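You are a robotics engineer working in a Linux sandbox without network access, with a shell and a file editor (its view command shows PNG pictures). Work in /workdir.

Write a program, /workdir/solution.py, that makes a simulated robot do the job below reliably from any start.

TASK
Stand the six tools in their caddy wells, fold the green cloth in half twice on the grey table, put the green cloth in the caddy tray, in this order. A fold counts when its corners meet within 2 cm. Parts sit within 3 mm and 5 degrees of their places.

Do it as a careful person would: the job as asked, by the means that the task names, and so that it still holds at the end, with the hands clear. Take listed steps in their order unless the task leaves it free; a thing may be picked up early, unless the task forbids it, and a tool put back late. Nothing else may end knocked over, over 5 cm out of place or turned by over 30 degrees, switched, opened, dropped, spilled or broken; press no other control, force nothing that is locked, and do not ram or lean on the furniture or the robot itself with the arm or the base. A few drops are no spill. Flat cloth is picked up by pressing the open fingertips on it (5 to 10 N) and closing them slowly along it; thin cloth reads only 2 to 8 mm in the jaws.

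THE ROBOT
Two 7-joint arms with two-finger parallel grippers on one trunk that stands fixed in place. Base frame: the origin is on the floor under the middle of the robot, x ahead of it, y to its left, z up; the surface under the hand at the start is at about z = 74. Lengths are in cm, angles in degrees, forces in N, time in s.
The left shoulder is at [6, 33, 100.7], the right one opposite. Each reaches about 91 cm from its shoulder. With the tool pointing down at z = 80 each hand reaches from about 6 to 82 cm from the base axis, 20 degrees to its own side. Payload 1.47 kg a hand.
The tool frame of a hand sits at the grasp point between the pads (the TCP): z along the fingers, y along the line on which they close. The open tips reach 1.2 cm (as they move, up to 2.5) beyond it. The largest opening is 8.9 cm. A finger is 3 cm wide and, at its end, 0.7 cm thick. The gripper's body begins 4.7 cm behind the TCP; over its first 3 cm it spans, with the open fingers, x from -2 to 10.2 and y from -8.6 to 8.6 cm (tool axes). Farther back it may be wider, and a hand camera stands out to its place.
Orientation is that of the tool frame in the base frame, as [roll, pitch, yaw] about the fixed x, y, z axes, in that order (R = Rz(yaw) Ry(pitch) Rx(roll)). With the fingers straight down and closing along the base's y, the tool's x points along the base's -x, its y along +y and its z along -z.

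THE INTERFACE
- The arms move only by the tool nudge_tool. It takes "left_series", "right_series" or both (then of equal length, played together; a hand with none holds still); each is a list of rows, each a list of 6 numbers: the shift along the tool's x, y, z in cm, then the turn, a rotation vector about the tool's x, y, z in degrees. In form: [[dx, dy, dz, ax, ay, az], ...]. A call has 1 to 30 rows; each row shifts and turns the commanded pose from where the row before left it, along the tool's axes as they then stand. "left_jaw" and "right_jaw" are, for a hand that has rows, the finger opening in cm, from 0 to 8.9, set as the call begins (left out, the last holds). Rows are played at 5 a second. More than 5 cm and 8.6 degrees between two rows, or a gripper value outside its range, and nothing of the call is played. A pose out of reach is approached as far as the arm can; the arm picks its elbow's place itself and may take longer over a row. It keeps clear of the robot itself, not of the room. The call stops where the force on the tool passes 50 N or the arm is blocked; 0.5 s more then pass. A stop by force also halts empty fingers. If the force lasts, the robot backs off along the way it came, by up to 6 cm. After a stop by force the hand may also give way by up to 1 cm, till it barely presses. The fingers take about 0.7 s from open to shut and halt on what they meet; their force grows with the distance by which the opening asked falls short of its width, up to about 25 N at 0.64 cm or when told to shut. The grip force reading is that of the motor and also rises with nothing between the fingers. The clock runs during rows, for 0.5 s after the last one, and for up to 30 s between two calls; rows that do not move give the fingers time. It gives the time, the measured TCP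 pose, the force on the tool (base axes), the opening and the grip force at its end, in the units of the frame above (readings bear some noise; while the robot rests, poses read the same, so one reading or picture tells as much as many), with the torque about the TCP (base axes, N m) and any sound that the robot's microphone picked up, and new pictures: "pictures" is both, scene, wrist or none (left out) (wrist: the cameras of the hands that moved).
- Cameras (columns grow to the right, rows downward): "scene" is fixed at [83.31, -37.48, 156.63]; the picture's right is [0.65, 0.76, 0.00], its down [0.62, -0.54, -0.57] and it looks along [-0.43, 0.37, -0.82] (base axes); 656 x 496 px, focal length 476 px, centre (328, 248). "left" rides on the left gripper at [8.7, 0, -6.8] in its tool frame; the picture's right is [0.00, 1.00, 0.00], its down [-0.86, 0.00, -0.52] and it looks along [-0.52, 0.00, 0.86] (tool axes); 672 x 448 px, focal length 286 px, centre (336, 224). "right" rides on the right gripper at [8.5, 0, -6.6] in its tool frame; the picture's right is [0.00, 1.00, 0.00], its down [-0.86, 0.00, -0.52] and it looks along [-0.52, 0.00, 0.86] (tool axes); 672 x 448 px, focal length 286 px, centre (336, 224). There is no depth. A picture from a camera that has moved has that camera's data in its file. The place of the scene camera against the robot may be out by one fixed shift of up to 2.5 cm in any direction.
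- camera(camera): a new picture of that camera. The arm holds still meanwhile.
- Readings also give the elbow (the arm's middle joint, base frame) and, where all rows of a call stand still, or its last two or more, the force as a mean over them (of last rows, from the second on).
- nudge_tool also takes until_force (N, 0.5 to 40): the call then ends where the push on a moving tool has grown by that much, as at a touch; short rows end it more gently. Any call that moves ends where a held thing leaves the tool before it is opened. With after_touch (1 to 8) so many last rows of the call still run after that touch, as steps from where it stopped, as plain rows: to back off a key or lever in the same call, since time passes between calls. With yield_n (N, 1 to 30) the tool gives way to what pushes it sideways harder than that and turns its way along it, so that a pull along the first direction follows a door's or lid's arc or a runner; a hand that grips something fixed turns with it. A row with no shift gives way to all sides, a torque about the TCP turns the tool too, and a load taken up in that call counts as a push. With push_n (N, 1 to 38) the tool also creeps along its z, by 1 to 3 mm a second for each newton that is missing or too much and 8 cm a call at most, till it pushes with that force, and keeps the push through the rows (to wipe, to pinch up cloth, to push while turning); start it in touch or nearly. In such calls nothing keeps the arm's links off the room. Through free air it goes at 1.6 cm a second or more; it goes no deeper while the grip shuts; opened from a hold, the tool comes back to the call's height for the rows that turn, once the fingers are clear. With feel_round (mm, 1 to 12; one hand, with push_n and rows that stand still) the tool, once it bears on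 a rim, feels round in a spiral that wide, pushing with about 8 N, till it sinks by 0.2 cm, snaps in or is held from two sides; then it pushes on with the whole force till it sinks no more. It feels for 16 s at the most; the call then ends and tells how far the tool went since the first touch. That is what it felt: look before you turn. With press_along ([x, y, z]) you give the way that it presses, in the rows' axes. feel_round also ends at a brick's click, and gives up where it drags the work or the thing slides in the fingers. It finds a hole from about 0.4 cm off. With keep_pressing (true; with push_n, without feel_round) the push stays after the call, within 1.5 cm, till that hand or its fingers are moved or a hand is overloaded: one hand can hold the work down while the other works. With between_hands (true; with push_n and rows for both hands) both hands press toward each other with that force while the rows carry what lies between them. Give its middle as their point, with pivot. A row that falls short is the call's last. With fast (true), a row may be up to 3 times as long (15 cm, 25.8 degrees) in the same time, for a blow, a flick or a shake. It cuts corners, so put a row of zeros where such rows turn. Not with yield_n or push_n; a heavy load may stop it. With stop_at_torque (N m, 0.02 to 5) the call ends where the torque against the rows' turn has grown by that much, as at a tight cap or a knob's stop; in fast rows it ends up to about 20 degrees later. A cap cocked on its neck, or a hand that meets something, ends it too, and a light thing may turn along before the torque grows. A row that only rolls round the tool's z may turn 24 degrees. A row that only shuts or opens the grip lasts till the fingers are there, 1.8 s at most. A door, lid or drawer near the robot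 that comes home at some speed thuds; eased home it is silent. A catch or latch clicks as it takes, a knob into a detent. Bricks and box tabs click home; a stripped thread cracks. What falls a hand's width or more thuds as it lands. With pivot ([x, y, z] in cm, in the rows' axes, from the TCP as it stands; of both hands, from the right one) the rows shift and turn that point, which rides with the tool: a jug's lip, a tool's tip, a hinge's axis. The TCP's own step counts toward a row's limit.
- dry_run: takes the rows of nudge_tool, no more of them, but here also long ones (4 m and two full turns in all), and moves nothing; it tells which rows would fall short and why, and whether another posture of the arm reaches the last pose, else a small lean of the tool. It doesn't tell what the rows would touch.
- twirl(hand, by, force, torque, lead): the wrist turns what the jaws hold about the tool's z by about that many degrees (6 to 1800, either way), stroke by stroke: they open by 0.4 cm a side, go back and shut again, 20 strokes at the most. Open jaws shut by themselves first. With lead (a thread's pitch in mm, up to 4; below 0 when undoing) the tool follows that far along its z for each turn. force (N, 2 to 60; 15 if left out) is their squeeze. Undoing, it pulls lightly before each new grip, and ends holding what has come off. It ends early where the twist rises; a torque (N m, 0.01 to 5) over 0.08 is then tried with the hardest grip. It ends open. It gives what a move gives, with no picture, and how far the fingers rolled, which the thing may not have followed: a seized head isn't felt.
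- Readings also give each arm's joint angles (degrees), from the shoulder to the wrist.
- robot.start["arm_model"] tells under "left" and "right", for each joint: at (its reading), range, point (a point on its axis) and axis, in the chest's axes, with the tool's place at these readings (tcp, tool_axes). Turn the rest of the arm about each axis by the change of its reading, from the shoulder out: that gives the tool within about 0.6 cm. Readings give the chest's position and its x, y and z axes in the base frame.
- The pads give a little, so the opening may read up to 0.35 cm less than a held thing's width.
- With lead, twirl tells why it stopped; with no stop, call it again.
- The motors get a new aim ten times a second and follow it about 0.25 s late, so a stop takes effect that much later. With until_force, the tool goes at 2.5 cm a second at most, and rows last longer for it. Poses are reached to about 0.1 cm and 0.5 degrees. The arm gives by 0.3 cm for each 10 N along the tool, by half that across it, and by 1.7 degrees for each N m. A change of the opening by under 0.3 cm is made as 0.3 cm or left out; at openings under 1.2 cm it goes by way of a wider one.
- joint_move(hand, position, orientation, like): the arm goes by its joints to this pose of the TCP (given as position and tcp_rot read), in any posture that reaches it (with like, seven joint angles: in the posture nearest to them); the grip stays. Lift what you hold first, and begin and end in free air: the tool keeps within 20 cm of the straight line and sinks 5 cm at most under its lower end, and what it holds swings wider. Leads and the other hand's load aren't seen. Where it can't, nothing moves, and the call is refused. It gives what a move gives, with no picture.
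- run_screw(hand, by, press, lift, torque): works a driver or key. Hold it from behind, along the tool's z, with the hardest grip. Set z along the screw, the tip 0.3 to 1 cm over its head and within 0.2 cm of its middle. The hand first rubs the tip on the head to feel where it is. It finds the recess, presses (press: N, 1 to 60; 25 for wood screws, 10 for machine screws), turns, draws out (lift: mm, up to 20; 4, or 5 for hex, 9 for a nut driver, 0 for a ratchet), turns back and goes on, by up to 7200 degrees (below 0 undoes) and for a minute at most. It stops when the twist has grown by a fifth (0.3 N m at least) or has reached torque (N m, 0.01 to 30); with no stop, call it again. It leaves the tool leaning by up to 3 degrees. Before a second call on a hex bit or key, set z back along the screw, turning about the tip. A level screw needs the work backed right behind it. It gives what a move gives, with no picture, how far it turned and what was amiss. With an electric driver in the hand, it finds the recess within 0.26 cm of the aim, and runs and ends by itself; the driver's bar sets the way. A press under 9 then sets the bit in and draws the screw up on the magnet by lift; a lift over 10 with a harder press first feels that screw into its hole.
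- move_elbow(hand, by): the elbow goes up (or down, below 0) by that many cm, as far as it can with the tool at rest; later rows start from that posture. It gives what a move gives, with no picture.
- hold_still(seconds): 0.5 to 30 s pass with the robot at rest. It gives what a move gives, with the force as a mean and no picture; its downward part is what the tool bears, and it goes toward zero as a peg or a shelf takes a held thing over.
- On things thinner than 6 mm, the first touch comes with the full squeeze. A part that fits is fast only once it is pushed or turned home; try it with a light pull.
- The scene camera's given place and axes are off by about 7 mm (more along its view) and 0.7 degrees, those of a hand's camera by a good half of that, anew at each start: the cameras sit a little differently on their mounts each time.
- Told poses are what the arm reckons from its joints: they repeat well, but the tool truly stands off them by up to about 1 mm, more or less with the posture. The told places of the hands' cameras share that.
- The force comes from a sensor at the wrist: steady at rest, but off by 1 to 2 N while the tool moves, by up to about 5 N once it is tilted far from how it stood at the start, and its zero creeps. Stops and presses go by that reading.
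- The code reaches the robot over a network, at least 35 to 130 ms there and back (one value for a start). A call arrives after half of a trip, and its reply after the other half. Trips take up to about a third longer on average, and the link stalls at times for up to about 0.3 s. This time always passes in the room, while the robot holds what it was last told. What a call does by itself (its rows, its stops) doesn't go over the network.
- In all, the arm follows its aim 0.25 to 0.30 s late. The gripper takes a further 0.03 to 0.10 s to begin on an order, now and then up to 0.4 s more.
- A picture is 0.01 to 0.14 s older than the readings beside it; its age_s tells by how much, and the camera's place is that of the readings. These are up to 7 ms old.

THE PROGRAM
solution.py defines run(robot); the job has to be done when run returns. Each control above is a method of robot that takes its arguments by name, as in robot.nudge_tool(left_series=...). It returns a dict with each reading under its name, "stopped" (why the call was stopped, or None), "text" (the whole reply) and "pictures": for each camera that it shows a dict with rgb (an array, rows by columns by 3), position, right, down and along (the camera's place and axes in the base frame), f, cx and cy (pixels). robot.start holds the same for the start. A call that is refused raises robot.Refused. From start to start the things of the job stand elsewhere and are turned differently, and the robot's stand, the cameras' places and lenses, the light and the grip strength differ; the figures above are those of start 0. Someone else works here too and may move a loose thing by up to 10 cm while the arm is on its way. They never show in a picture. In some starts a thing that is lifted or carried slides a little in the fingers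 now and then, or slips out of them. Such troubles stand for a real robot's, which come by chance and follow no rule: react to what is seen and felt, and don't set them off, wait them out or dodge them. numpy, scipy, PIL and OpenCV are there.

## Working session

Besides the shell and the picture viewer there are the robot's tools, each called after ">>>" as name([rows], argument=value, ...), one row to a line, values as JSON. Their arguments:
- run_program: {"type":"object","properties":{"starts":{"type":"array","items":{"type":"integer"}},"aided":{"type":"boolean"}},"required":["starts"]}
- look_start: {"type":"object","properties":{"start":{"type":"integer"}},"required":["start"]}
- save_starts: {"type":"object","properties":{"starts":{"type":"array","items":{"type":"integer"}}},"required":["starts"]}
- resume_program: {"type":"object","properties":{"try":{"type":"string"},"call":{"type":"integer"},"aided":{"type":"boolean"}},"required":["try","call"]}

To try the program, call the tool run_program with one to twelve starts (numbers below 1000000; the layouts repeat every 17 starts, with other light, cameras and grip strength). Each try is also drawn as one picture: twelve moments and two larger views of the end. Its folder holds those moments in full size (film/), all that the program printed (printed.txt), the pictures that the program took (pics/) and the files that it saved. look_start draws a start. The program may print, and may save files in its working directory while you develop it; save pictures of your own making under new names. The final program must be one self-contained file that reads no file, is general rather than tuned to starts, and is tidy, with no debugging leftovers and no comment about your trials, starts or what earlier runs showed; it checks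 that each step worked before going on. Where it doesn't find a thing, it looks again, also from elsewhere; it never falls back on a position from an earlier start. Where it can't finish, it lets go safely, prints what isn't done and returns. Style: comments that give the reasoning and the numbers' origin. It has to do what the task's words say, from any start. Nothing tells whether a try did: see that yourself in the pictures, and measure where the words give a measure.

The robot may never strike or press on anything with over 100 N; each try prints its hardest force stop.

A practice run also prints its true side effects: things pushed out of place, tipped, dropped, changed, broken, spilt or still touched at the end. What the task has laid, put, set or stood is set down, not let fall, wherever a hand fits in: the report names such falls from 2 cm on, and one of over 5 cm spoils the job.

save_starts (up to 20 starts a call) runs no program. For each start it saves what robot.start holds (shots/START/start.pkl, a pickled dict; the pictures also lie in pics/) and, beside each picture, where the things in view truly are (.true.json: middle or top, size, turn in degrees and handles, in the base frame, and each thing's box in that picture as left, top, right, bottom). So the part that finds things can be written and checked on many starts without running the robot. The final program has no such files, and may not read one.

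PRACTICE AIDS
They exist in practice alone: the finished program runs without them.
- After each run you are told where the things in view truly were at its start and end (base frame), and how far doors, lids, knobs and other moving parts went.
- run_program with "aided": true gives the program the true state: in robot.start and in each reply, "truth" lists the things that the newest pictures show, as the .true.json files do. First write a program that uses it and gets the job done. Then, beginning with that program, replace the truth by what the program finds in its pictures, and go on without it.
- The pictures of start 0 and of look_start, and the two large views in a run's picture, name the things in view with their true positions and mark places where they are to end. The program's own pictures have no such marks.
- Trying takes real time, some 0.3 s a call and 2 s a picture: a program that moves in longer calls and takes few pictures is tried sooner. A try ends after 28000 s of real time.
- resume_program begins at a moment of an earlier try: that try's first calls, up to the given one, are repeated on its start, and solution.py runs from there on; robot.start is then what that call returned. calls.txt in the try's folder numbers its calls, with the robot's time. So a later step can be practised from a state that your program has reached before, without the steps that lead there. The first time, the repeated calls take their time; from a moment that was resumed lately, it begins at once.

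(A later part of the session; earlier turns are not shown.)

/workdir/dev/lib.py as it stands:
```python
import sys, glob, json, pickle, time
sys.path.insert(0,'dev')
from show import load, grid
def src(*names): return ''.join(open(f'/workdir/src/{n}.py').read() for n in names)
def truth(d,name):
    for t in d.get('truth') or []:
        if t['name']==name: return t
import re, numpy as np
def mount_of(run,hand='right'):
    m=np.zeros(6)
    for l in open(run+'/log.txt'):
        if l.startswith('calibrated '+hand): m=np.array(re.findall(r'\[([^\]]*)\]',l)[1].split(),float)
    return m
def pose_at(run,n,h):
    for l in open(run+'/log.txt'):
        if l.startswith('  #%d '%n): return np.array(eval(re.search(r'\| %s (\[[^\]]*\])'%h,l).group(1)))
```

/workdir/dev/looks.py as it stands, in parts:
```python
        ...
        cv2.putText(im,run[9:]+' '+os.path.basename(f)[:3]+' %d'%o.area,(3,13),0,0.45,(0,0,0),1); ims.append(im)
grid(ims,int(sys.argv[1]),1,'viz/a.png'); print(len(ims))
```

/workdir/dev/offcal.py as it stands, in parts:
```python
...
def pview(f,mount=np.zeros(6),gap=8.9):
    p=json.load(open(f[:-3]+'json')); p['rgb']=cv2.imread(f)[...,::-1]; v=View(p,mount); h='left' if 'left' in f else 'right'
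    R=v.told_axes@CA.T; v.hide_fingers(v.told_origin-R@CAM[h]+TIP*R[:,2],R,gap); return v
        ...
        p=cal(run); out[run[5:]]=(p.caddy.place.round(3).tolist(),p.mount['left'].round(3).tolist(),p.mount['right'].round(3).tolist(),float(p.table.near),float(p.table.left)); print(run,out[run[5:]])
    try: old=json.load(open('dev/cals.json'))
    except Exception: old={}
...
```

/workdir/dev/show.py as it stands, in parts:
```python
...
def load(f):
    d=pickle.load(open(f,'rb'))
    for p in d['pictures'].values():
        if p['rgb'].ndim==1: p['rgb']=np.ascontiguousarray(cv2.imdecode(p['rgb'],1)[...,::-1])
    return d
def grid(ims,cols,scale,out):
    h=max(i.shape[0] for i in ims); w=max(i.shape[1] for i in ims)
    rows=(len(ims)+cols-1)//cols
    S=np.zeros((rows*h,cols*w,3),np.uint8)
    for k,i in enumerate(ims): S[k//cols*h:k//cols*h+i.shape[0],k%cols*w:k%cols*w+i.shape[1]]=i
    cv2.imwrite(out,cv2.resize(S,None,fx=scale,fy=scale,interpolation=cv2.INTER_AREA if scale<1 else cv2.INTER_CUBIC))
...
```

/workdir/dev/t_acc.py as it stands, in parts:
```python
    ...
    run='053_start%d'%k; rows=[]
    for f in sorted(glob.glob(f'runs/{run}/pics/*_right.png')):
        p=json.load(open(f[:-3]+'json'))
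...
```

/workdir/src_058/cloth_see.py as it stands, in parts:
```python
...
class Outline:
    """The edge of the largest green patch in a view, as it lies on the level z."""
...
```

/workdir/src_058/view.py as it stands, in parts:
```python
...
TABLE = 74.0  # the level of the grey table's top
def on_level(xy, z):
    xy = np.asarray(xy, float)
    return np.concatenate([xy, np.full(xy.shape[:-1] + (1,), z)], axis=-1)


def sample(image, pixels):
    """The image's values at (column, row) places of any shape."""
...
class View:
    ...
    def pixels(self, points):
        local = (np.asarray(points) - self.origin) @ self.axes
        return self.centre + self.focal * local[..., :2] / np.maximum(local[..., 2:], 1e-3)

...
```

>>> run_program(starts=[400,401,402,403,404,405,406,407,408,409,410,411])

```text
start 400: the program ran to its end; ended at 781 s after 289 calls; force stops 0; side effects: none; picture: runs/058_start400/film.png
truly, at the start (base frame, cm): putty pot middle [38.2, 2.9, 76.9], turned 152.0 degrees; lens fluid bottle middle [44.2, -0.8, 77.4], turned 152.0 degrees; air blower middle [46.0, 9.0, 79.8], turned 152.0 degrees; red lens brush middle [52.0, 6.5, 78.8], turned 152.0 degrees; screen spray middle [39.8, 11.7, 79.5], turned 152.0 degrees; swab tube middle [49.4, -2.3, 78.5], turned 152.0 degrees; green cloth middle [42.0, -30.6, 75.6], its own corners [[47.5, -22.4, 74.1], [38.0, -27.1, 74.1], [32.3, -38.1, 74.1], [48.2, -32.2, 74.5]], 23% lying open; grey table top [58.5, -47.2, 74.0], turned -90.0 degrees; caddy tray top [44.2, 4.6, 74.4], turned 152.0 degrees; cleaning caddy middle [41.9, 0.1, 75.2], turned 152.0 degrees; thumb nut middle [46.3, 34.2, 83.6], turned -90.0 degrees; scrap tray middle [48.5, 25.5, 75.2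], turned -90.0 degrees; battery cell middle [46.3, 37.1, 78.1], turned -90.0 degrees; contact lid middle [46.3, 40.5, 82.2], turned -90.0 degrees; cell frame middle [46.3, 40.5, 81.0], turned -90.0 degrees; scorched cell middle [46.3, 39.4, 78.1], turned -90.0 degrees
truly, at the end (base frame, cm): putty pot middle [30.9, -8.0, 76.9], turned 152.0 degrees; lens fluid bottle middle [44.1, -9.2, 77.4], turned -170.0 degrees; air blower middle [36.7, -10.8, 79.8], turned 137.0 degrees; red lens brush middle [39.0, -6.4, 78.8], turned 153.0 degrees; screen spray middle [41.9, -13.7, 79.5], turned 152.0 degrees; swab tube middle [33.2, -3.4, 78.5], turned 152.0 degrees; green cloth middle [44.4, 4.5, 75.0], its own corners [[47.3, -5.7, 74.8], [46.8, -5.2, 75.9], [47.7, -5.8, 74.5], [47.4, -5.4, 74.7]], 26% lying open; caddy tray top [44.2, 4.5, 74.4], turned 152.0 degrees; thumb nut middle [46.3, 46.8, 83.6], turned -90.0 degrees; contact lid middle [46.3, 40.5, 82.2], turned -90.0 degrees; thumb nut middle [46.3, 34.2, 83.6], turned -90.0 degrees; cell frame middle [46.3, 40.5, 81.0], turned -90.0 degrees; battery cell middle [46.3, 43.9, 78.1], turned -90.0 degrees; battery cell middle [46.3, 41.6, 78.1], turned -90.0 degrees; scorched cell middle [46.3, 39.4, 78.1], turned -90.0 degrees; battery cell middle [46.3, 37.1, 78.1], turned -90.0 degrees
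Done.

start 401: the program ran to its end; ended at 2225 s after 890 calls; force stops 0; side effects: none; picture: runs/058_start401/film.png
truly, at the start (base frame, cm): putty pot middle [42.8, 1.6, 76.9], turned -78.0 degrees; lens fluid bottle middle [41.8, 8.6, 77.4], turned -78.0 degrees; air blower middle [33.2, 3.6, 79.8], turned -78.0 degrees; red lens brush middle [31.3, 9.8, 78.8], turned -78.0 degrees; screen spray middle [35.1, -2.8, 79.5], turned -78.0 degrees; swab tube middle [39.7, 13.5, 78.5], turned -78.0 degrees; green cloth middle [41.6, -29.6, 75.9], its own corners [[47.8, -20.5, 74.1], [38.5, -25.6, 74.1], [31.4, -38.1, 74.1], [44.3, -30.0, 74.2]], 21% lying open; grey table top [58.5, -42.2, 74.0], turned -90.0 degrees; caddy tray top [37.8, 5.1, 74.4], turned -78.0 degrees; cleaning caddy middle [42.7, 6.2, 75.2], turned -78.0 degrees; scrap tray middle [48.5, 30.5, 75.2], turned -90.0 degrees; powerpack base middle [46.3, 45.5, 79.0], turned -90.0 degrees
truly, at the end (base frame, cm): putty pot middle [55.7, 3.0, 76.9], turned -77.0 degrees; lens fluid bottle middle [48.1, 14.0, 77.4], turned -123.0 degrees; air blower middle [54.3, 9.3, 79.8], turned -78.0 degrees; red lens brush middle [49.4, 8.1, 78.8], turned -77.0 degrees; screen spray middle [53.0, 15.0, 79.5], turned -77.0 degrees; swab tube middle [50.9, 1.8, 78.5], turned -77.0 degrees; green cloth middle [33.8, -28.4, 74.3], its own corners [[21.4, -12.4, 75.7], [24.9, -38.0, 74.4], [44.7, -47.0, 74.1], [48.6, -17.5, 74.7]], 81% lying open; grey table top [58.5, -42.2, 74.0], turned -90.0 degrees; caddy tray top [37.7, 5.1, 74.4], turned -77.0 degrees
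Not done: fold the cloth twice; put the cloth in the tray (the cloth won't lie as it should).

start 402: the program ran to its end; ended at 674 s after 258 calls; force stops 0; side effects: none; picture: runs/058_start402/film.png
truly, at the start (base frame, cm): putty pot middle [41.2, 14.5, 76.9], turned 105.0 degrees; lens fluid bottle middle [42.5, 7.6, 77.4], turned 105.0 degrees; air blower middle [50.9, 12.9, 79.8], turned 105.0 degrees; red lens brush middle [53.0, 6.8, 78.8], turned 105.0 degrees; screen spray middle [48.7, 19.3, 79.5], turned 105.0 degrees; swab tube middle [44.8, 2.7, 78.5], turned 105.0 degrees; green cloth middle [42.4, -24.7, 75.7], its own corners [[51.2, -17.4, 74.2], [42.1, -21.3, 74.1], [31.2, -32.2, 74.1], [48.6, -29.1, 74.1]], 20% lying open; grey table top [58.5, -42.2, 74.0], turned -90.0 degrees; caddy tray top [46.4, 11.2, 74.4], turned 105.0 degrees; cleaning caddy middle [41.6, 10.0, 75.2], turned 105.0 degrees; thumb nut middle [46.3, 39.2, 83.6], turned -90.0 degrees; scrap tray middle [48.5, 30.5, 75.2], turned -90.0 degrees; contact lid middle [46.3, 45.5, 82.2], turned -90.0 degrees; cell frame middle [46.3, 45.5, 81.0], turned -90.0 degrees; powerpack base middle [46.3, 45.5, 79.0], turned -90.0 degrees
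truly, at the end (base frame, cm): putty pot middle [28.3, 12.8, 76.9], turned 105.0 degrees; lens fluid bottle middle [36.4, 2.0, 77.4], turned 67.0 degrees; air blower middle [30.0, 6.5, 79.8], turned 105.0 degrees; red lens brush middle [34.8, 7.8, 78.8], turned 105.0 degrees; screen spray middle [31.5, 0.8, 79.5], turned 105.0 degrees; swab tube middle [33.1, 14.0, 78.5], turned 105.0 degrees; green cloth middle [46.7, 11.1, 74.8], its own corners [[40.8, 2.2, 74.6], [41.0, 2.1, 74.5], [41.5, 2.0, 75.3], [41.6, 1.7, 75.1]], 26% lying open; grey table top [58.5, -42.2, 74.0], turned -90.0 degrees; caddy tray top [46.5, 11.3, 74.4], turned 105.0 degrees; thumb nut middle [46.3, 39.2, 83.6], turned -90.0 degrees; thumb nut middle [46.3, 51.8, 83.6], turned -90.0 degrees; contact lid middle [46.3, 45.5, 82.2], turned -90.0 degrees; cell frame middle [46.3, 45.5, 81.0], turned -90.0 degrees; powerpack base middle [46.3, 45.5, 79.0], turned -90.0 degrees; new cell middle [46.3, 60.5, 77.7], turned -90.0 degrees; cell stand middle [46.3, 60.5, 75.1], turned -90.0 degrees
Done.

start 403: the program ran to its end; ended at 692 s after 276 calls; force stops 0; side effects: none; picture: runs/058_start403/film.png
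truly, at the start (base frame, cm): putty pot middle [45.7, 4.8, 76.9], turned 11.0 degrees; lens fluid bottle middle [38.8, 3.9, 77.4], turned 11.0 degrees; air blower middle [43.6, -4.8, 79.8], turned 11.0 degrees; red lens brush middle [37.3, -6.6, 78.8], turned 11.0 degrees; screen spray middle [50.0, -3.0, 79.5], turned 11.0 degrees; swab tube middle [33.8, 1.9, 78.5], turned 11.0 degrees; green cloth middle [50.1, -30.1, 75.6], its own corners [[53.5, -19.9, 74.1], [48.6, -26.8, 74.1], [41.5, -42.5, 74.1], [57.3, -30.8, 74.1]], 21% lying open; grey table top [63.5, -42.2, 74.0], turned -90.0 degrees; caddy tray top [42.1, -0.2, 74.4], turned 11.0 degrees; cleaning caddy middle [41.1, 4.7, 75.2], turned 11.0 degrees; scrap tray middle [53.5, 30.5, 75.2], turned -90.0 degrees; battery cell middle [51.3, 42.1, 78.1], turned -90.0 degrees; contact lid middle [51.3, 45.5, 82.2], turned -90.0 degrees; cell frame middle [51.3, 45.5, 81.0], turned -90.0 degrees
truly, at the end (base frame, cm): putty pot middle [44.6, 17.8, 76.9], turned 11.0 degrees; lens fluid bottle middle [33.5, 10.4, 77.4], turned -34.0 degrees; air blower middle [38.4, 16.5, 79.8], turned 11.0 degrees; red lens brush middle [39.4, 11.7, 78.8], turned 11.0 degrees; screen spray middle [32.6, 15.3, 79.5], turned 11.0 degrees; swab tube middle [45.7, 12.9, 78.5], turned 11.0 degrees; green cloth middle [42.5, 0.0, 74.9], its own corners [[48.1, 9.1, 75.3], [48.5, 8.4, 75.0], [47.0, 9.7, 76.1], [47.8, 8.3, 76.4]], 26% lying open; grey table top [63.5, -42.2, 74.0], turned -90.0 degrees; caddy tray top [42.2, -0.2, 74.4], turned 11.0 degrees; thumb nut middle [51.3, 39.2, 83.6], turned -90.0 degrees; thumb nut middle [51.3, 51.8, 83.6], turned -90.0 degrees; contact lid middle [51.3, 45.5, 82.2], turned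 -90.0 degrees; cell frame middle [51.3, 45.5, 81.0], turned -90.0 degrees; powerpack base middle [51.3, 45.5, 79.0], turned -90.0 degrees; cell stand middle [51.3, 60.5, 75.1], turned -90.0 degrees; scrap tray middle [53.5, 30.5, 75.2], turned -90.0 degrees
Done.

start 404: the program ran to its end; ended at 540 s after 207 calls; force stops 0; side effects: none; picture: runs/058_start404/film.png
truly, at the start (base frame, cm): putty pot middle [37.7, 6.9, 76.9], turned 159.0 degrees; lens fluid bottle middle [44.1, 3.9, 77.4], turned 159.0 degrees; air blower middle [44.8, 13.8, 79.8], turned 159.0 degrees; red lens brush middle [51.0, 11.9, 78.8], turned 159.0 degrees; screen spray middle [38.3, 15.8, 79.5], turned 159.0 degrees; swab tube middle [49.4, 2.9, 78.5], turned 159.0 degrees; green cloth middle [34.7, -22.5, 75.9], its own corners [[43.0, -15.4, 74.5], [32.5, -19.7, 74.1], [26.1, -32.0, 74.1], [43.0, -21.2, 74.1]], 23% lying open; grey table top [58.5, -42.2, 74.0], turned -90.0 degrees; caddy tray top [43.5, 9.2, 74.4], turned 159.0 degrees; cleaning caddy middle [41.6, 4.5, 75.2], turned 159.0 degrees; thumb nut middle [46.3, 39.2, 83.6], turned -90.0 degrees; scrap tray middle [48.5, 30.5, 75.2], turned -90.0 degrees; battery cell middle [46.3, 42.1, 78.1], turned -90.0 degrees; contact lid middle [46.3, 45.5, 82.2], turned -90.0 degrees; cell frame middle [46.3, 45.5, 81.0], turned -90.0 degrees
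truly, at the end (base frame, cm): putty pot middle [31.6, -4.6, 76.9], turned 158.0 degrees; lens fluid bottle middle [45.0, -4.6, 77.4], turned -163.0 degrees; air blower middle [37.5, -6.9, 79.8], turned 137.0 degrees; red lens brush middle [39.4, -2.2, 78.8], turned 159.0 degrees; screen spray middle [43.2, -9.2, 79.5], turned 159.0 degrees; swab tube middle [33.5, 0.0, 78.5], turned 159.0 degrees; green cloth middle [43.7, 9.3, 75.0], its own corners [[47.7, -1.0, 74.6], [47.6, -0.1, 75.2], [48.5, -0.5, 75.4], [46.5, -0.3, 74.7]], 26% lying open; caddy tray top [43.5, 9.2, 74.4], turned 159.0 degrees; thumb nut middle [46.3, 39.2, 83.6], turned -90.0 degrees; contact lid middle [46.3, 45.5, 82.2], turned -90.0 degrees; cell frame middle [46.3, 45.5, 81.0], turned -90.0 degrees; battery cell middle [46.3, 42.1, 78.1], turned -90.0 degrees; powerpack base middle [46.3, 45.5, 79.0], turned -90.0 degrees; cell stand middle [46.3, 60.5, 75.1], turned -90.0 degrees; scrap tray middle [48.5, 30.5, 75.2], turned -90.0 degrees
Done.

start 405: the program ran to its end; ended at 1051 s after 422 calls; force stops 0; side effects: none; picture: runs/058_start405/film.png
truly, at the start (base frame, cm): putty pot middle [39.5, 12.1, 76.9], turned -164.0 degrees; lens fluid bottle middle [46.3, 13.6, 77.4], turned -164.0 degrees; air blower middle [40.8, 21.9, 79.8], turned -164.0 degrees; red lens brush middle [46.9, 24.2, 78.8], turned -164.0 degrees; screen spray middle [34.5, 19.5, 79.5], turned -164.0 degrees; swab tube middle [51.1, 16.0, 78.5], turned -164.0 degrees; green cloth middle [43.7, -20.4, 75.6], its own corners [[49.2, -10.2, 74.1], [41.9, -16.1, 74.1], [33.0, -29.9, 74.1], [48.7, -23.2, 74.4]], 26% lying open; grey table top [63.5, -37.2, 74.0], turned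 -90.0 degrees; caddy tray top [42.6, 17.4, 74.4], turned -164.0 degrees; thumb nut middle [51.3, 44.2, 83.6], turned -90.0 degrees; scrap tray middle [53.5, 35.5, 75.2], turned -90.0 degrees; contact lid middle [51.3, 50.5, 82.2], turned -90.0 degrees; battery cell middle [51.3, 47.1, 78.1], turned -90.0 degrees; cell frame middle [51.3, 50.5, 81.0], turned -90.0 degrees; cleaning caddy middle [44.0, 12.6, 75.2], turned -164.0 degrees; scorched cell middle [51.3, 49.4, 78.1], turned -90.0 degrees
truly, at the end (base frame, cm): putty pot middle [41.8, -0.7, 76.9], turned -164.0 degrees; lens fluid bottle middle [52.3, 7.5, 77.4], turned -126.0 degrees; air blower middle [47.9, 1.1, 79.8], turned -163.0 degrees; red lens brush middle [46.5, 5.9, 78.8], turned -164.0 degrees; screen spray middle [53.7, 2.8, 79.5], turned -164.0 degrees; swab tube middle [40.4, 4.1, 78.5], turned -164.0 degrees; green cloth middle [42.8, 17.4, 74.9], its own corners [[51.6, 11.9, 74.6], [52.3, 12.5, 74.5], [52.1, 12.2, 75.9], [51.8, 12.2, 74.5]], 26% lying open; caddy tray top [42.6, 17.4, 74.4], turned -164.0 degrees; thumb nut middle [51.3, 44.2, 83.6], turned -90.0 degrees; contact lid middle [51.3, 50.5, 82.2], turned -90.0 degrees; thumb nut middle [51.3, 56.8, 83.6], turned -90.0 degrees; cell frame middle [51.3, 50.5, 81.0], turned -90.0 degrees; battery cell middle [51.3, 47.1, 78.1], turned -90.0 degrees; powerpack base middle [51.3, 50.5, 79.0], turned -90.0 degrees; scrap tray middle [53.5, 35.5, 75.2], turned -90.0 degrees; new cell middle [51.3, 65.5, 77.7], turned -90.0 degrees
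Done.

start 406: the program ran to its end; ended at 1254 s after 503 calls; force stops 0; side effects: none; picture: runs/058_start406/film.png
truly, at the start (base frame, cm): putty pot middle [38.6, 13.5, 76.9], turned -125.0 degrees; lens fluid bottle middle [43.1, 18.9, 77.4], turned -125.0 degrees; air blower middle [33.5, 21.9, 79.8], turned -125.0 degrees; red lens brush middle [36.9, 27.5, 78.8], turned -125.0 degrees; screen spray middle [30.1, 16.1, 79.5], turned -125.0 degrees; swab tube middle [45.3, 23.8, 78.5], turned -125.0 degrees; green cloth middle [43.9, -19.5, 75.5], its own corners [[51.0, -10.1, 74.1], [42.5, -16.4, 74.1], [33.3, -31.0, 74.1], [53.4, -23.3, 74.1]], 27% lying open; grey table top [58.5, -32.2, 74.0], turned -90.0 degrees; caddy tray top [37.8, 19.5, 74.4], turned -125.0 degrees; cleaning caddy middle [41.9, 16.7, 75.2], turned -125.0 degrees; thumb nut middle [46.3, 49.2, 83.6], turned -90.0 degrees; scrap tray middle [48.5, 40.5, 75.2], turned -90.0 degrees; contact lid middle [46.3, 55.5, 82.2], turned -90.0 degrees; cell frame middle [46.3, 55.5, 81.0], turned -90.0 degrees; powerpack base middle [46.3, 55.5, 79.0], turned -90.0 degrees
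truly, at the end (base frame, cm): putty pot middle [48.5, 4.9, 76.9], turned -125.0 degrees; lens fluid bottle middle [51.4, 17.8, 77.4], turned -95.0 degrees; air blower middle [52.0, 10.1, 79.8], turned -124.0 degrees; red lens brush middle [47.9, 13.0, 78.8], turned -125.0 degrees; screen spray middle [55.5, 15.0, 79.5], turned -121.0 degrees; swab tube middle [44.2, 7.7, 78.5], turned -124.0 degrees; green cloth middle [39.0, 19.4, 74.9], its own corners [[49.7, 21.5, 75.1], [48.7, 20.5, 75.4], [49.3, 22.4, 75.7], [49.0, 20.4, 75.4]], 26% lying open; grey table top [58.5, -32.2, 74.0], turned -90.0 degrees; caddy tray top [37.7, 19.6, 74.4], turned -125.0 degrees; thumb nut middle [46.3, 49.2, 83.6], turned -90.0 degrees; contact lid middle [46.3, 55.5, 82.2], turned -90.0 degrees; cell frame middle [46.3, 55.5, 81.0], turned -90.0 degrees; thumb nut middle [46.3, 61.8, 83.6], turned -90.0 degrees; battery cell middle [46.3, 52.1, 78.1], turned -90.0 degrees; powerpack base middle [46.3, 55.5, 79.0], turned -90.0 degrees; scrap tray middle [48.5, 40.5, 75.2], turned -90.0 degrees
Done.

start 407: the program ran to its end; ended at 1332 s after 526 calls; force stops 0; side effects: none; picture: runs/058_start407/film.png
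truly, at the start (base frame, cm): putty pot middle [42.4, 9.6, 76.9], turned -129.0 degrees; lens fluid bottle middle [47.1, 14.7, 77.4], turned -129.0 degrees; air blower middle [37.8, 18.3, 79.8], turned -129.0 degrees; red lens brush middle [41.5, 23.7, 78.8], turned -129.0 degrees; screen spray middle [34.0, 12.8, 79.5], turned -129.0 degrees; swab tube middle [49.6, 19.5, 78.5], turned -129.0 degrees; green cloth middle [47.5, -25.3, 75.9], its own corners [[53.0, -15.9, 74.1], [44.0, -21.2, 74.1], [37.8, -35.0, 74.1], [50.9, -25.6, 74.1]], 20% lying open; grey table top [63.5, -37.2, 74.0], turned -90.0 degrees; caddy tray top [41.9, 15.7, 74.4], turned -129.0 degrees; cleaning caddy middle [45.8, 12.6, 75.2], turned -129.0 degrees; thumb nut middle [51.3, 44.2, 83.6], turned -90.0 degrees; scrap tray middle [53.5, 35.5, 75.2], turned -90.0 degrees
truly, at the end (base frame, cm): putty pot middle [51.6, 0.4, 76.9], turned -129.0 degrees; lens fluid bottle middle [55.5, 13.0, 77.4], turned -107.0 degrees; air blower middle [55.6, 5.2, 79.8], turned -129.0 degrees; red lens brush middle [51.6, 8.5, 78.8], turned -129.0 degrees; screen spray middle [59.4, 10.0, 79.5], turned -128.0 degrees; swab tube middle [47.7, 3.5, 78.5], turned -129.0 degrees; green cloth middle [42.5, 16.2, 74.9], its own corners [[53.4, 17.3, 74.8], [52.8, 16.3, 75.0], [52.9, 17.6, 74.9], [51.4, 16.5, 76.3]], 26% lying open; grey table top [63.5, -37.2, 74.0], turned -90.0 degrees; caddy tray top [41.9, 15.7, 74.4], turned -129.0 degrees; thumb nut middle [51.3, 44.2, 83.6], turned -90.0 degrees; contact lid middle [51.3, 50.5, 82.2], turned -90.0 degrees; cell frame middle [51.3, 50.5, 81.0], turned -90.0 degrees; powerpack base middle [51.3, 50.5, 79.0], turned -90.0 degrees; scrap tray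 middle [53.5, 35.5, 75.2], turned -90.0 degrees
Done.

start 408: the program ran to its end; ended at 559 s after 204 calls; force stops 0; side effects: none; picture: runs/058_start408/film.png
truly, at the start (base frame, cm): putty pot middle [41.5, 10.2, 76.9], turned -91.0 degrees; lens fluid bottle middle [42.1, 17.2, 77.4], turned -91.0 degrees; air blower middle [32.6, 14.3, 79.8], turned -91.0 degrees; red lens brush middle [32.2, 20.8, 78.8], turned -91.0 degrees; screen spray middle [33.0, 7.6, 79.5], turned -91.0 degrees; swab tube middle [41.2, 22.5, 78.5], turned -91.0 degrees; green cloth middle [52.0, -23.1, 75.6], its own corners [[56.9, -13.6, 74.1], [49.6, -18.9, 74.1], [45.6, -36.6, 74.1], [61.5, -19.9, 74.1]], 27% lying open; grey table top [63.5, -37.2, 74.0], turned -90.0 degrees; caddy tray top [37.4, 14.8, 74.4], turned -91.0 degrees; cleaning caddy middle [42.4, 14.7, 75.2], turned -91.0 degrees; thumb nut middle [51.3, 44.2, 83.6], turned -90.0 degrees; scrap tray middle [53.5, 35.5, 75.2], turned -90.0 degrees; contact lid middle [51.3, 50.5, 82.2], turned -90.0 degrees; cell frame middle [51.3, 50.5, 81.0], turned -90.0 degrees; powerpack base middle [51.3, 50.5, 79.0], turned -90.0 degrees; powerpack leaflet middle [85.4, 50.5, 87.3], turned -90.0 degrees
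truly, at the end (base frame, cm): putty pot middle [54.4, 8.6, 76.9], turned -91.0 degrees; lens fluid bottle middle [49.7, 21.0, 77.4], turned -121.0 degrees; air blower middle [54.5, 15.0, 79.8], turned -91.0 degrees; red lens brush middle [49.5, 15.0, 78.8], turned -91.0 degrees; screen spray middle [54.6, 20.8, 79.5], turned -90.0 degrees; swab tube middle [49.4, 8.6, 78.5], turned -91.0 degrees; green cloth middle [37.7, 15.3, 74.9], its own corners [[45.7, 22.1, 74.9], [43.1, 23.0, 75.1], [45.5, 22.5, 75.6], [45.9, 21.9, 74.5]], 26% lying open; grey table top [63.5, -37.2, 74.0], turned -90.0 degrees; caddy tray top [37.3, 14.7, 74.4], turned -91.0 degrees; thumb nut middle [51.3, 44.2, 83.6], turned -90.0 degrees; contact lid middle [51.3, 50.5, 82.2], turned -90.0 degrees; thumb nut middle [51.3, 56.8, 83.6], turned -90.0 degrees; cell frame middle [51.3, 50.5, 81.0], turned -90.0 degrees; powerpack base middle [51.3, 50.5, 79.0], turned -90.0 degrees; scrap tray middle [53.5, 35.5, 75.2], turned -90.0 degrees; new cell middle [51.3, 65.5, 77.7], turned -90.0 degrees
Done.

start 409: the program ran to its end; ended at 762 s after 297 calls; force stops 0; side effects: none; picture: runs/058_start409/film.png
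truly, at the start (base frame, cm): putty pot middle [45.2, 3.5, 76.9], turned 52.0 degrees; lens fluid bottle middle [40.5, -1.7, 77.4], turned 52.0 degrees; air blower middle [49.8, -5.2, 79.8], turned 52.0 degrees; red lens brush middle [46.2, -10.6, 78.8], turned 52.0 degrees; screen spray middle [53.5, 0.4, 79.5], turned 52.0 degrees; swab tube middle [38.0, -6.5, 78.5], turned 52.0 degrees; green cloth middle [36.2, -38.8, 76.1], its own corners [[42.7, -30.0, 74.1], [33.1, -36.1, 74.1], [27.5, -49.4, 74.1], [42.8, -38.8, 74.2]], 19% lying open; grey table top [58.5, -47.2, 74.0], turned -90.0 degrees; caddy tray top [45.7, -2.7, 74.4], turned 52.0 degrees; cleaning caddy middle [41.8, 0.4, 75.2], turned 52.0 degrees; scrap tray middle [48.5, 25.5, 75.2], turned -90.0 degrees; thumb nut middle [46.3, 34.2, 83.6], turned -90.0 degrees; battery cell middle [46.3, 37.1, 78.1], turned -90.0 degrees; contact lid middle [46.3, 40.5, 82.2], turned -90.0 degrees; cell frame middle [46.3, 40.5, 81.0], turned -90.0 degrees
truly, at the end (base frame, cm): putty pot middle [35.8, 12.7, 76.9], turned 52.0 degrees; lens fluid bottle middle [32.2, -0.2, 77.4], turned 7.0 degrees; air blower middle [31.8, 7.7, 79.8], turned 52.0 degrees; red lens brush middle [35.7, 4.6, 78.8], turned 43.0 degrees; screen spray middle [28.1, 3.0, 79.5], turned 52.0 degrees; swab tube middle [39.8, 9.6, 78.5], turned 52.0 degrees; green cloth middle [45.5, -2.2, 75.0], its own corners [[34.9, -3.8, 75.4], [34.9, -3.2, 74.9], [34.8, -3.6, 74.8], [35.8, -2.7, 75.5]], 26% lying open; caddy tray top [45.7, -2.6, 74.4], turned 52.0 degrees; thumb nut middle [46.3, 46.8, 83.6], turned -90.0 degrees; contact lid middle [46.3, 40.5, 82.2], turned -90.0 degrees; thumb nut middle [46.3, 34.2, 83.6], turned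 -90.0 degrees; cell frame middle [46.3, 40.5, 81.0], turned -90.0 degrees; battery cell middle [46.3, 37.1, 78.1], turned -90.0 degrees; new cell middle [46.3, 55.5, 77.7], turned -90.0 degrees; powerpack base middle [46.3, 40.5, 79.0], turned -90.0 degrees; cell stand middle [46.3, 55.5, 75.1], turned -90.0 degrees
Done.

start 410: the program ran to its end; ended at 1041 s after 420 calls; force stops 0; side effects: none; picture: runs/058_start410/film.png
truly, at the start (base frame, cm): putty pot middle [38.2, 14.7, 76.9], turned 87.0 degrees; lens fluid bottle middle [37.2, 7.7, 77.4], turned 87.0 degrees; air blower middle [46.9, 10.1, 79.8], turned 87.0 degrees; red lens brush middle [47.0, 3.6, 78.8], turned 87.0 degrees; screen spray middle [46.8, 16.8, 79.5], turned 87.0 degrees; swab tube middle [37.9, 2.4, 78.5], turned 87.0 degrees; green cloth middle [44.5, -22.7, 75.7], its own corners [[51.0, -13.9, 74.2], [42.4, -20.2, 74.1], [34.7, -29.7, 74.1], [54.2, -20.1, 74.1]], 25% lying open; grey table top [58.5, -42.2, 74.0], turned -90.0 degrees; caddy tray top [42.1, 9.9, 74.4], turned 87.0 degrees; thumb nut middle [46.3, 39.2, 83.6], turned -90.0 degrees; scrap tray middle [48.5, 30.5, 75.2], turned -90.0 degrees; contact lid middle [46.3, 45.5, 82.2], turned -90.0 degrees; cell frame middle [46.3, 45.5, 81.0], turned -90.0 degrees; cleaning caddy middle [37.1, 10.2, 75.2], turned 87.0 degrees; powerpack base middle [46.3, 45.5, 79.0], turned -90.0 degrees; orange t-shirt middle [83.7, -42.9, 78.4], its own corners (two of the hem, then the upper outer ends) [[74.3, -43.7, 74.3], [84.7, -41.1, 74.2], [75.6, -55.8, 75.2], [76.8, -37.0, 74.1]], the middle of its top edge [94.7, -46.1, 74.5], 12% lying open
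truly, at the end (base frame, cm): putty pot middle [25.4, 16.9, 76.9], turned 86.0 degrees; lens fluid bottle middle [29.5, 4.2, 77.4], turned 41.0 degrees; air blower middle [24.9, 10.5, 79.8], turned 86.0 degrees; red lens brush middle [29.9, 10.2, 78.8], turned 83.0 degrees; screen spray middle [24.6, 4.6, 79.5], turned 86.0 degrees; swab tube middle [30.3, 16.6, 78.5], turned 85.0 degrees; green cloth middle [42.0, 9.7, 74.8], its own corners [[34.0, 2.9, 74.5], [35.1, 3.9, 74.5], [34.3, 2.7, 75.3], [34.4, 2.1, 75.0]], 26% lying open; grey table top [58.5, -42.2, 74.0], turned -90.0 degrees; caddy tray top [42.1, 9.9, 74.4], turned 87.0 degrees; thumb nut middle [46.3, 39.2, 83.6], turned -90.0 degrees; thumb nut middle [46.3, 51.8, 83.6], turned -90.0 degrees; contact lid middle [46.3, 45.5, 82.2], turned -90.0 degrees; cell frame middle [46.3, 45.5, 81.0], turned -90.0 degrees; powerpack base middle [46.3, 45.5, 79.0], turned -90.0 degrees; new cell middle [46.3, 60.5, 77.7], turned -90.0 degrees; cell stand middle [46.3, 60.5, 75.1], turned -90.0 degrees
Done.

start 411: the program ran to its end; ended at 1592 s after 659 calls; force stops 1, the hardest at 61 N; side effects: none; picture: runs/058_start411/film.png
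truly, at the start (base frame, cm): putty pot middle [44.9, 8.7, 76.9], turned 94.0 degrees; lens fluid bottle middle [44.9, 1.7, 77.4], turned 94.0 degrees; air blower middle [54.1, 5.4, 79.8], turned 94.0 degrees; red lens brush middle [55.1, -1.0, 78.8], turned 94.0 degrees; screen spray middle [53.1, 12.1, 79.5], turned 94.0 degrees; swab tube middle [46.3, -3.5, 78.5], turned 94.0 degrees; green cloth middle [39.2, -26.8, 75.6], its own corners [[46.1, -18.1, 74.1], [37.2, -22.1, 74.1], [29.3, -36.1, 74.1], [47.8, -25.8, 74.2]], 25% lying open; grey table top [58.5, -42.2, 74.0], turned -90.0 degrees; caddy tray top [49.4, 4.6, 74.4], turned 94.0 degrees; cleaning caddy middle [44.4, 4.2, 75.2], turned 94.0 degrees; thumb nut middle [46.3, 39.2, 83.6], turned -90.0 degrees; scrap tray middle [48.5, 30.5, 75.2], turned -90.0 degrees; contact lid middle [46.3, 45.5, 82.2], turned -90.0 degrees; cell frame middle [46.3, 45.5, 81.0], turned -90.0 degrees
truly, at the end (base frame, cm): putty pot middle [31.8, 9.4, 76.9], turned 94.0 degrees; lens fluid bottle middle [37.7, -2.7, 77.4], turned 49.0 degrees; air blower middle [32.3, 2.9, 79.8], turned 99.0 degrees; red lens brush middle [37.2, 3.4, 78.8], turned 91.0 degrees; screen spray middle [32.8, -3.0, 79.5], turned 94.0 degrees; swab tube middle [36.8, 9.6, 78.5], turned 94.0 degrees; green cloth middle [49.8, 4.4, 74.8], its own corners [[42.8, -3.4, 74.6], [42.6, -3.3, 74.5], [42.6, -3.2, 75.2], [42.5, -3.8, 74.9]], 27% lying open; grey table top [58.5, -42.2, 74.0], turned -90.0 degrees; caddy tray top [49.4, 4.6, 74.4], turned 94.0 degrees; thumb nut middle [46.3, 39.2, 83.6], turned -90.0 degrees; contact lid middle [46.3, 45.5, 82.2], turned -90.0 degrees; cell frame middle [46.3, 45.5, 81.0], turned -90.0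 degrees; powerpack base middle [46.3, 45.5, 79.0], turned -90.0 degrees; scrap tray middle [48.5, 30.5, 75.2], turned -90.0 degrees
Not done: put the cloth in the tray (the cloth won't lie as it should).
```

```bash
cd /workdir; cat > dev/judge058.py <<'EOF'
import numpy as np
W={'pot':(6.01,12.2),'bottle':(-6.42,7.2),'blower':(-0.41,12.2),'brush':(-0.41,7.2),'spray':(-6.42,12.2),'swab':(6.01,7.2)}
D={
400:((44.2,4.5,152),[(30.9,-8),(44.1,-9.2),(36.7,-10.8),(39,-6.4),(41.9,-13.7),(33.2,-3.4)],(44.4,4.5),[[47.3,-5.7,74.8],[46.8,-5.2,75.9],[47.7,-5.8,74.5],[47.4,-5.4,74.7]]),
402:((46.5,11.3,105),[(28.3,12.8),(36.4,2),(30,6.5),(34.8,7.8),(31.5,.8),(33.1,14)],(46.7,11.1),[[40.8,2.2,74.6],[41.0,2.1,74.5],[41.5,2.0,75.3],[41.6,1.7,75.1]]),
403:((42.2,-.2,11),[(44.6,17.8),(33.5,10.4),(38.4,16.5),(39.4,11.7),(32.6,15.3),(45.7,12.9)],(42.5,0),[[48.1,9.1,75.3],[48.5,8.4,75.0],[47.0,9.7,76.1],[47.8,8.3,76.4]]),
404:((43.5,9.2,158.6),[(31.6,-4.6),(45,-4.6),(37.5,-6.9),(39.4,-2.2),(43.2,-9.2),(33.5,0)],(43.7,9.3),[[47.7,-1.0,74.6],[47.6,-0.1,75.2],[48.5,-0.5,75.4],[46.5,-0.3,74.7]]),
405:((42.6,17.4,-164),[(41.8,-.7),(52.3,7.5),(47.9,1.1),(46.5,5.9),(53.7,2.8),(40.4,4.1)],(42.8,17.4),[[51.6,11.9,74.6],[52.3,12.5,74.5],[52.1,12.2,75.9],[51.8,12.2,74.5]]),
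406:((37.7,19.6,-125),[(48.5,4.9),(51.4,17.8),(52,10.1),(47.9,13),(55.5,15),(44.2,7.7)],(39,19.4),[[49.7,21.5,75.1],[48.7,20.5,75.4],[49.3,22.4,75.7],[49.0,20.4,75.4]]),
407:((41.9,15.7,-129),[(51.6,.4),(55.5,13),(55.6,5.2),(51.6,8.5),(59.4,10),(47.7,3.5)],(42.5,16.2),[[53.4,17.3,74.8],[52.8,16.3,75.0],[52.9,17.6,74.9],[51.4,16.5,76.3]]),
408:((37.3,14.7,-91),[(54.4,8.6),(49.7,21),(54.5,15),(49.5,15),(54.6,20.8),(49.4,8.6)],(37.7,15.3),[[45.7,22.1,74.9],[43.1,23.0,75.1],[45.5,22.5,75.6],[45.9,21.9,74.5]]),
409:((45.7,-2.6,52),[(35.8,12.7),(32.2,-.2),(31.8,7.7),(35.7,4.6),(28.1,3),(39.8,9.6)],(45.5,-2.2),[[34.9,-3.8,75.4],[34.9,-3.2,74.9],[34.8,-3.6,74.8],[35.8,-2.7,75.5]]),
410:((42.1,9.9,86.6),[(25.4,16.9),(29.5,4.2),(24.9,10.5),(29.9,10.2),(24.6,4.6),(30.3,16.6)],(42,9.7),[[34.0,2.9,74.5],[35.1,3.9,74.5],[34.3,2.7,75.3],[34.4,2.1,75.0]]),
411:((49.4,4.6,94),[(31.8,9.4),(37.7,-2.7),(32.3,2.9),(37.2,3.4),(32.8,-3),(36.8,9.6)],(49.8,4.4),[[42.8,-3.4,74.6],[42.6,-3.3,74.5],[42.6,-3.2,75.2],[42.5,-3.8,74.9]])}
EOF
sed -n '/^for k/,$p' dev/judge053.py >> dev/judge058.py; python3 dev/judge058.py; (python3 dev/offcal.py '058_start*' > /tmp/offcal.txt 2>&1; tail -3 /tmp/offcal.txt | cut -c1-200); tail -30 runs/058_start411/calls.txt | cut -c1-200
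```

```text
400 tool err max 0.23 corners 3D 1.77 2D 1.08 cloth mid [-0.2 -0.1] corner out 7.9
402 tool err max 0.16 corners 3D 1.07 2D 0.94 cloth mid [-0.2 -0.1] corner out 8.0
403 tool err max 0.22 corners 3D 2.27 2D 1.98 cloth mid [0.3 0.1] corner out 8.8
404 tool err max 0.12 corners 3D 2.13 2D 2.01 cloth mid [-0.1 -0.2] corner out 8.2
405 tool err max 0.25 corners 3D 1.45 2D 0.92 cloth mid [-0.2  0.1] corner out 8.0
406 tool err max 0.18 corners 3D 2.04 2D 2.02 cloth mid [-0.6  1.2] corner out 8.9
407 tool err max 0.23 corners 3D 2.62 2D 2.15 cloth mid [-0.8  0.2] corner out 8.5
408 tool err max 0.21 corners 3D 3.07 2D 3.01 cloth mid [-0.6  0.4] corner out 8.5
409 tool err max 0.13 corners 3D 1.52 2D 1.42 cloth mid [0.2 0.4] corner out 8.1
410 tool err max 0.11 corners 3D 1.99 2D 1.93 cloth mid [-0.2  0.1] corner out 8.2
411 tool err max 0.14 corners 3D 0.71 2D 0.61 cloth mid [-0.2 -0.4] corner out 7.9

400 [ 1.1 -0.1  1.4] [0.4 0.1 0.3] [ 0.5 -0.2  0.2]
402 [-0.2 -0.5  0.8] [-0.5 -0.5  0.6] [0.1 0.2 0.1]
403 [-0.1 -0.7  1.4] [-1.6 -1.1  1.1] [-0.8 -0.2  0.3]
404 [-0.5 -0.8  0.8] [ 0.4 -0.8  0.6] [ 1.4 -0.2  0.1]
405 [-0.3  0.1  1.4] [0.3 0.2 0.1] [-0.6 -0.2  0. ]
406 [-0.5 -0.8  0.6] [ 1.4 -0.2  0.3] [1.3 0.1 0.3]
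407 [ 1.9 -1.   1.5] [1.1 0.2 0.2] [ 0.1 -0.6  0.1]
408 [-0.6 -0.4  1.1] [-1.  -2.8  0.6] [-0.2 -0.2  0.4]
409 [ 1.3 -0.2  0.7] [-0.1 -0.2  0.6] [0.4 0.2 0.1]
410 [-1.2  0.7  0.8] [-1.8  0.6  0.5] [-1.1  1.   0. ]
411 [ 0.1 -0.   0.7] [-0.5  0.1  0.4] [-0.1 -0.2  0.1]
runs/058_start409 ([41.692, 0.465, 52.15], [-0.198, -0.125, -0.24, -0.408, 0.119, -0.253], [-0.049, 0.252, -0.887, -0.1, -0.34, -0.231], 19.0, 18.5)
runs/058_start410 ([37.118, 10.124, 86.473], [-0.165, -0.108, -0.205, -0.004, -0.121, 0.231], [-0.138, -0.238, -0.369, 0.65, 0.355, 0.135], 18.5, 24.0)
runs/058_start411 ([44.431, 4.129, 94.282], [-0.268, -0.15, -0.405, 0.002, -0.559, -0.441], [0.047, 0.093, 0.393, -0.229, 0.23, 0.384], 18.5, 24.0)
630 1546.3 s joint_move
631 1547.2 s nudge_tool
632 1548.0 s nudge_tool
633 1550.5 s nudge_tool
634 1551.6 s nudge_tool
635 1553.5 s nudge_tool
636 1555.7 s joint_move
637 1556.6 s nudge_tool
638 1557.4 s nudge_tool
639 1559.9 s nudge_tool
640 1560.8 s nudge_tool
641 1562.7 s nudge_tool
642 1564.9 s joint_move
643 1565.8 s nudge_tool
644 1566.7 s nudge_tool
645 1569.1 s nudge_tool
646 1570.0 s nudge_tool
647 1571.9 s nudge_tool
648 1574.1 s joint_move
649 1575.1 s nudge_tool
650 1576.0 s nudge_tool
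651 1578.5 s nudge_tool
652 1579.4 s nudge_tool
653 1581.3 s nudge_tool
654 1583.5 s joint_move
655 1584.4 s nudge_tool
656 1585.3 s nudge_tool
657 1587.8 s nudge_tool
658 1588.6 s nudge_tool
659 1592.1 s nudge_tool
```

```bash
cd /workdir; cat > dev/last.py <<'EOF'
"""last.py N run ... : the last N top views of each run, one row a run"""
from offcal import *
import os
S=int(os.environ.get('S',260)); ims=[]; CALS=json.load(open('dev/cals.json')); N=int(sys.argv[1]); W=float(os.environ.get('W',36))
for run in sys.argv[2:]:
    row=[]
    fs=[]
    for f in sorted(glob.glob(f'runs/{run}/pics/*_right.png'),key=lambda f:int(os.path.basename(f).split('_')[0])):
        p=json.load(open(f[:-3]+'json'))
        if p['along'][2]>-0.95 or abs(p['right'][1]+1)>0.01 or int(os.path.basename(f).split('_')[0])<90: continue
        fs.append(f)
    for f in fs[-N:]:
        v=pview(f,np.array(CALS[run][2])); o=Outline(v,TABLE+.2)
        w=W if o.area>330 else 25
        g=np.arange(S)/S*w-w/2; P=np.stack(np.meshgrid(-g,-g,indexing='ij'),-1)+o.middle
        im=sample(v.rgb,v.pixels(on_level(P,TABLE+.2)))[...,::-1]; gm=np.median(im[S//2-20:S//2+20,S//2-20:S//2+20,1])
        im=np.clip(im/gm*180,0,255).astype(np.uint8).copy()
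        cv2.putText(im,run[9:]+' '+os.path.basename(f)[:3]+' %d'%o.area,(3,13),0,0.45,(0,0,255),1); row.append(im)
    ims+=row
grid(ims,N,1,'viz/a.png'); print(len(ims))
EOF
S=250 python3 dev/last.py 7 058_start403 058_start404 058_start406 058_start407 058_start408 058_start410
```

```text
42
```

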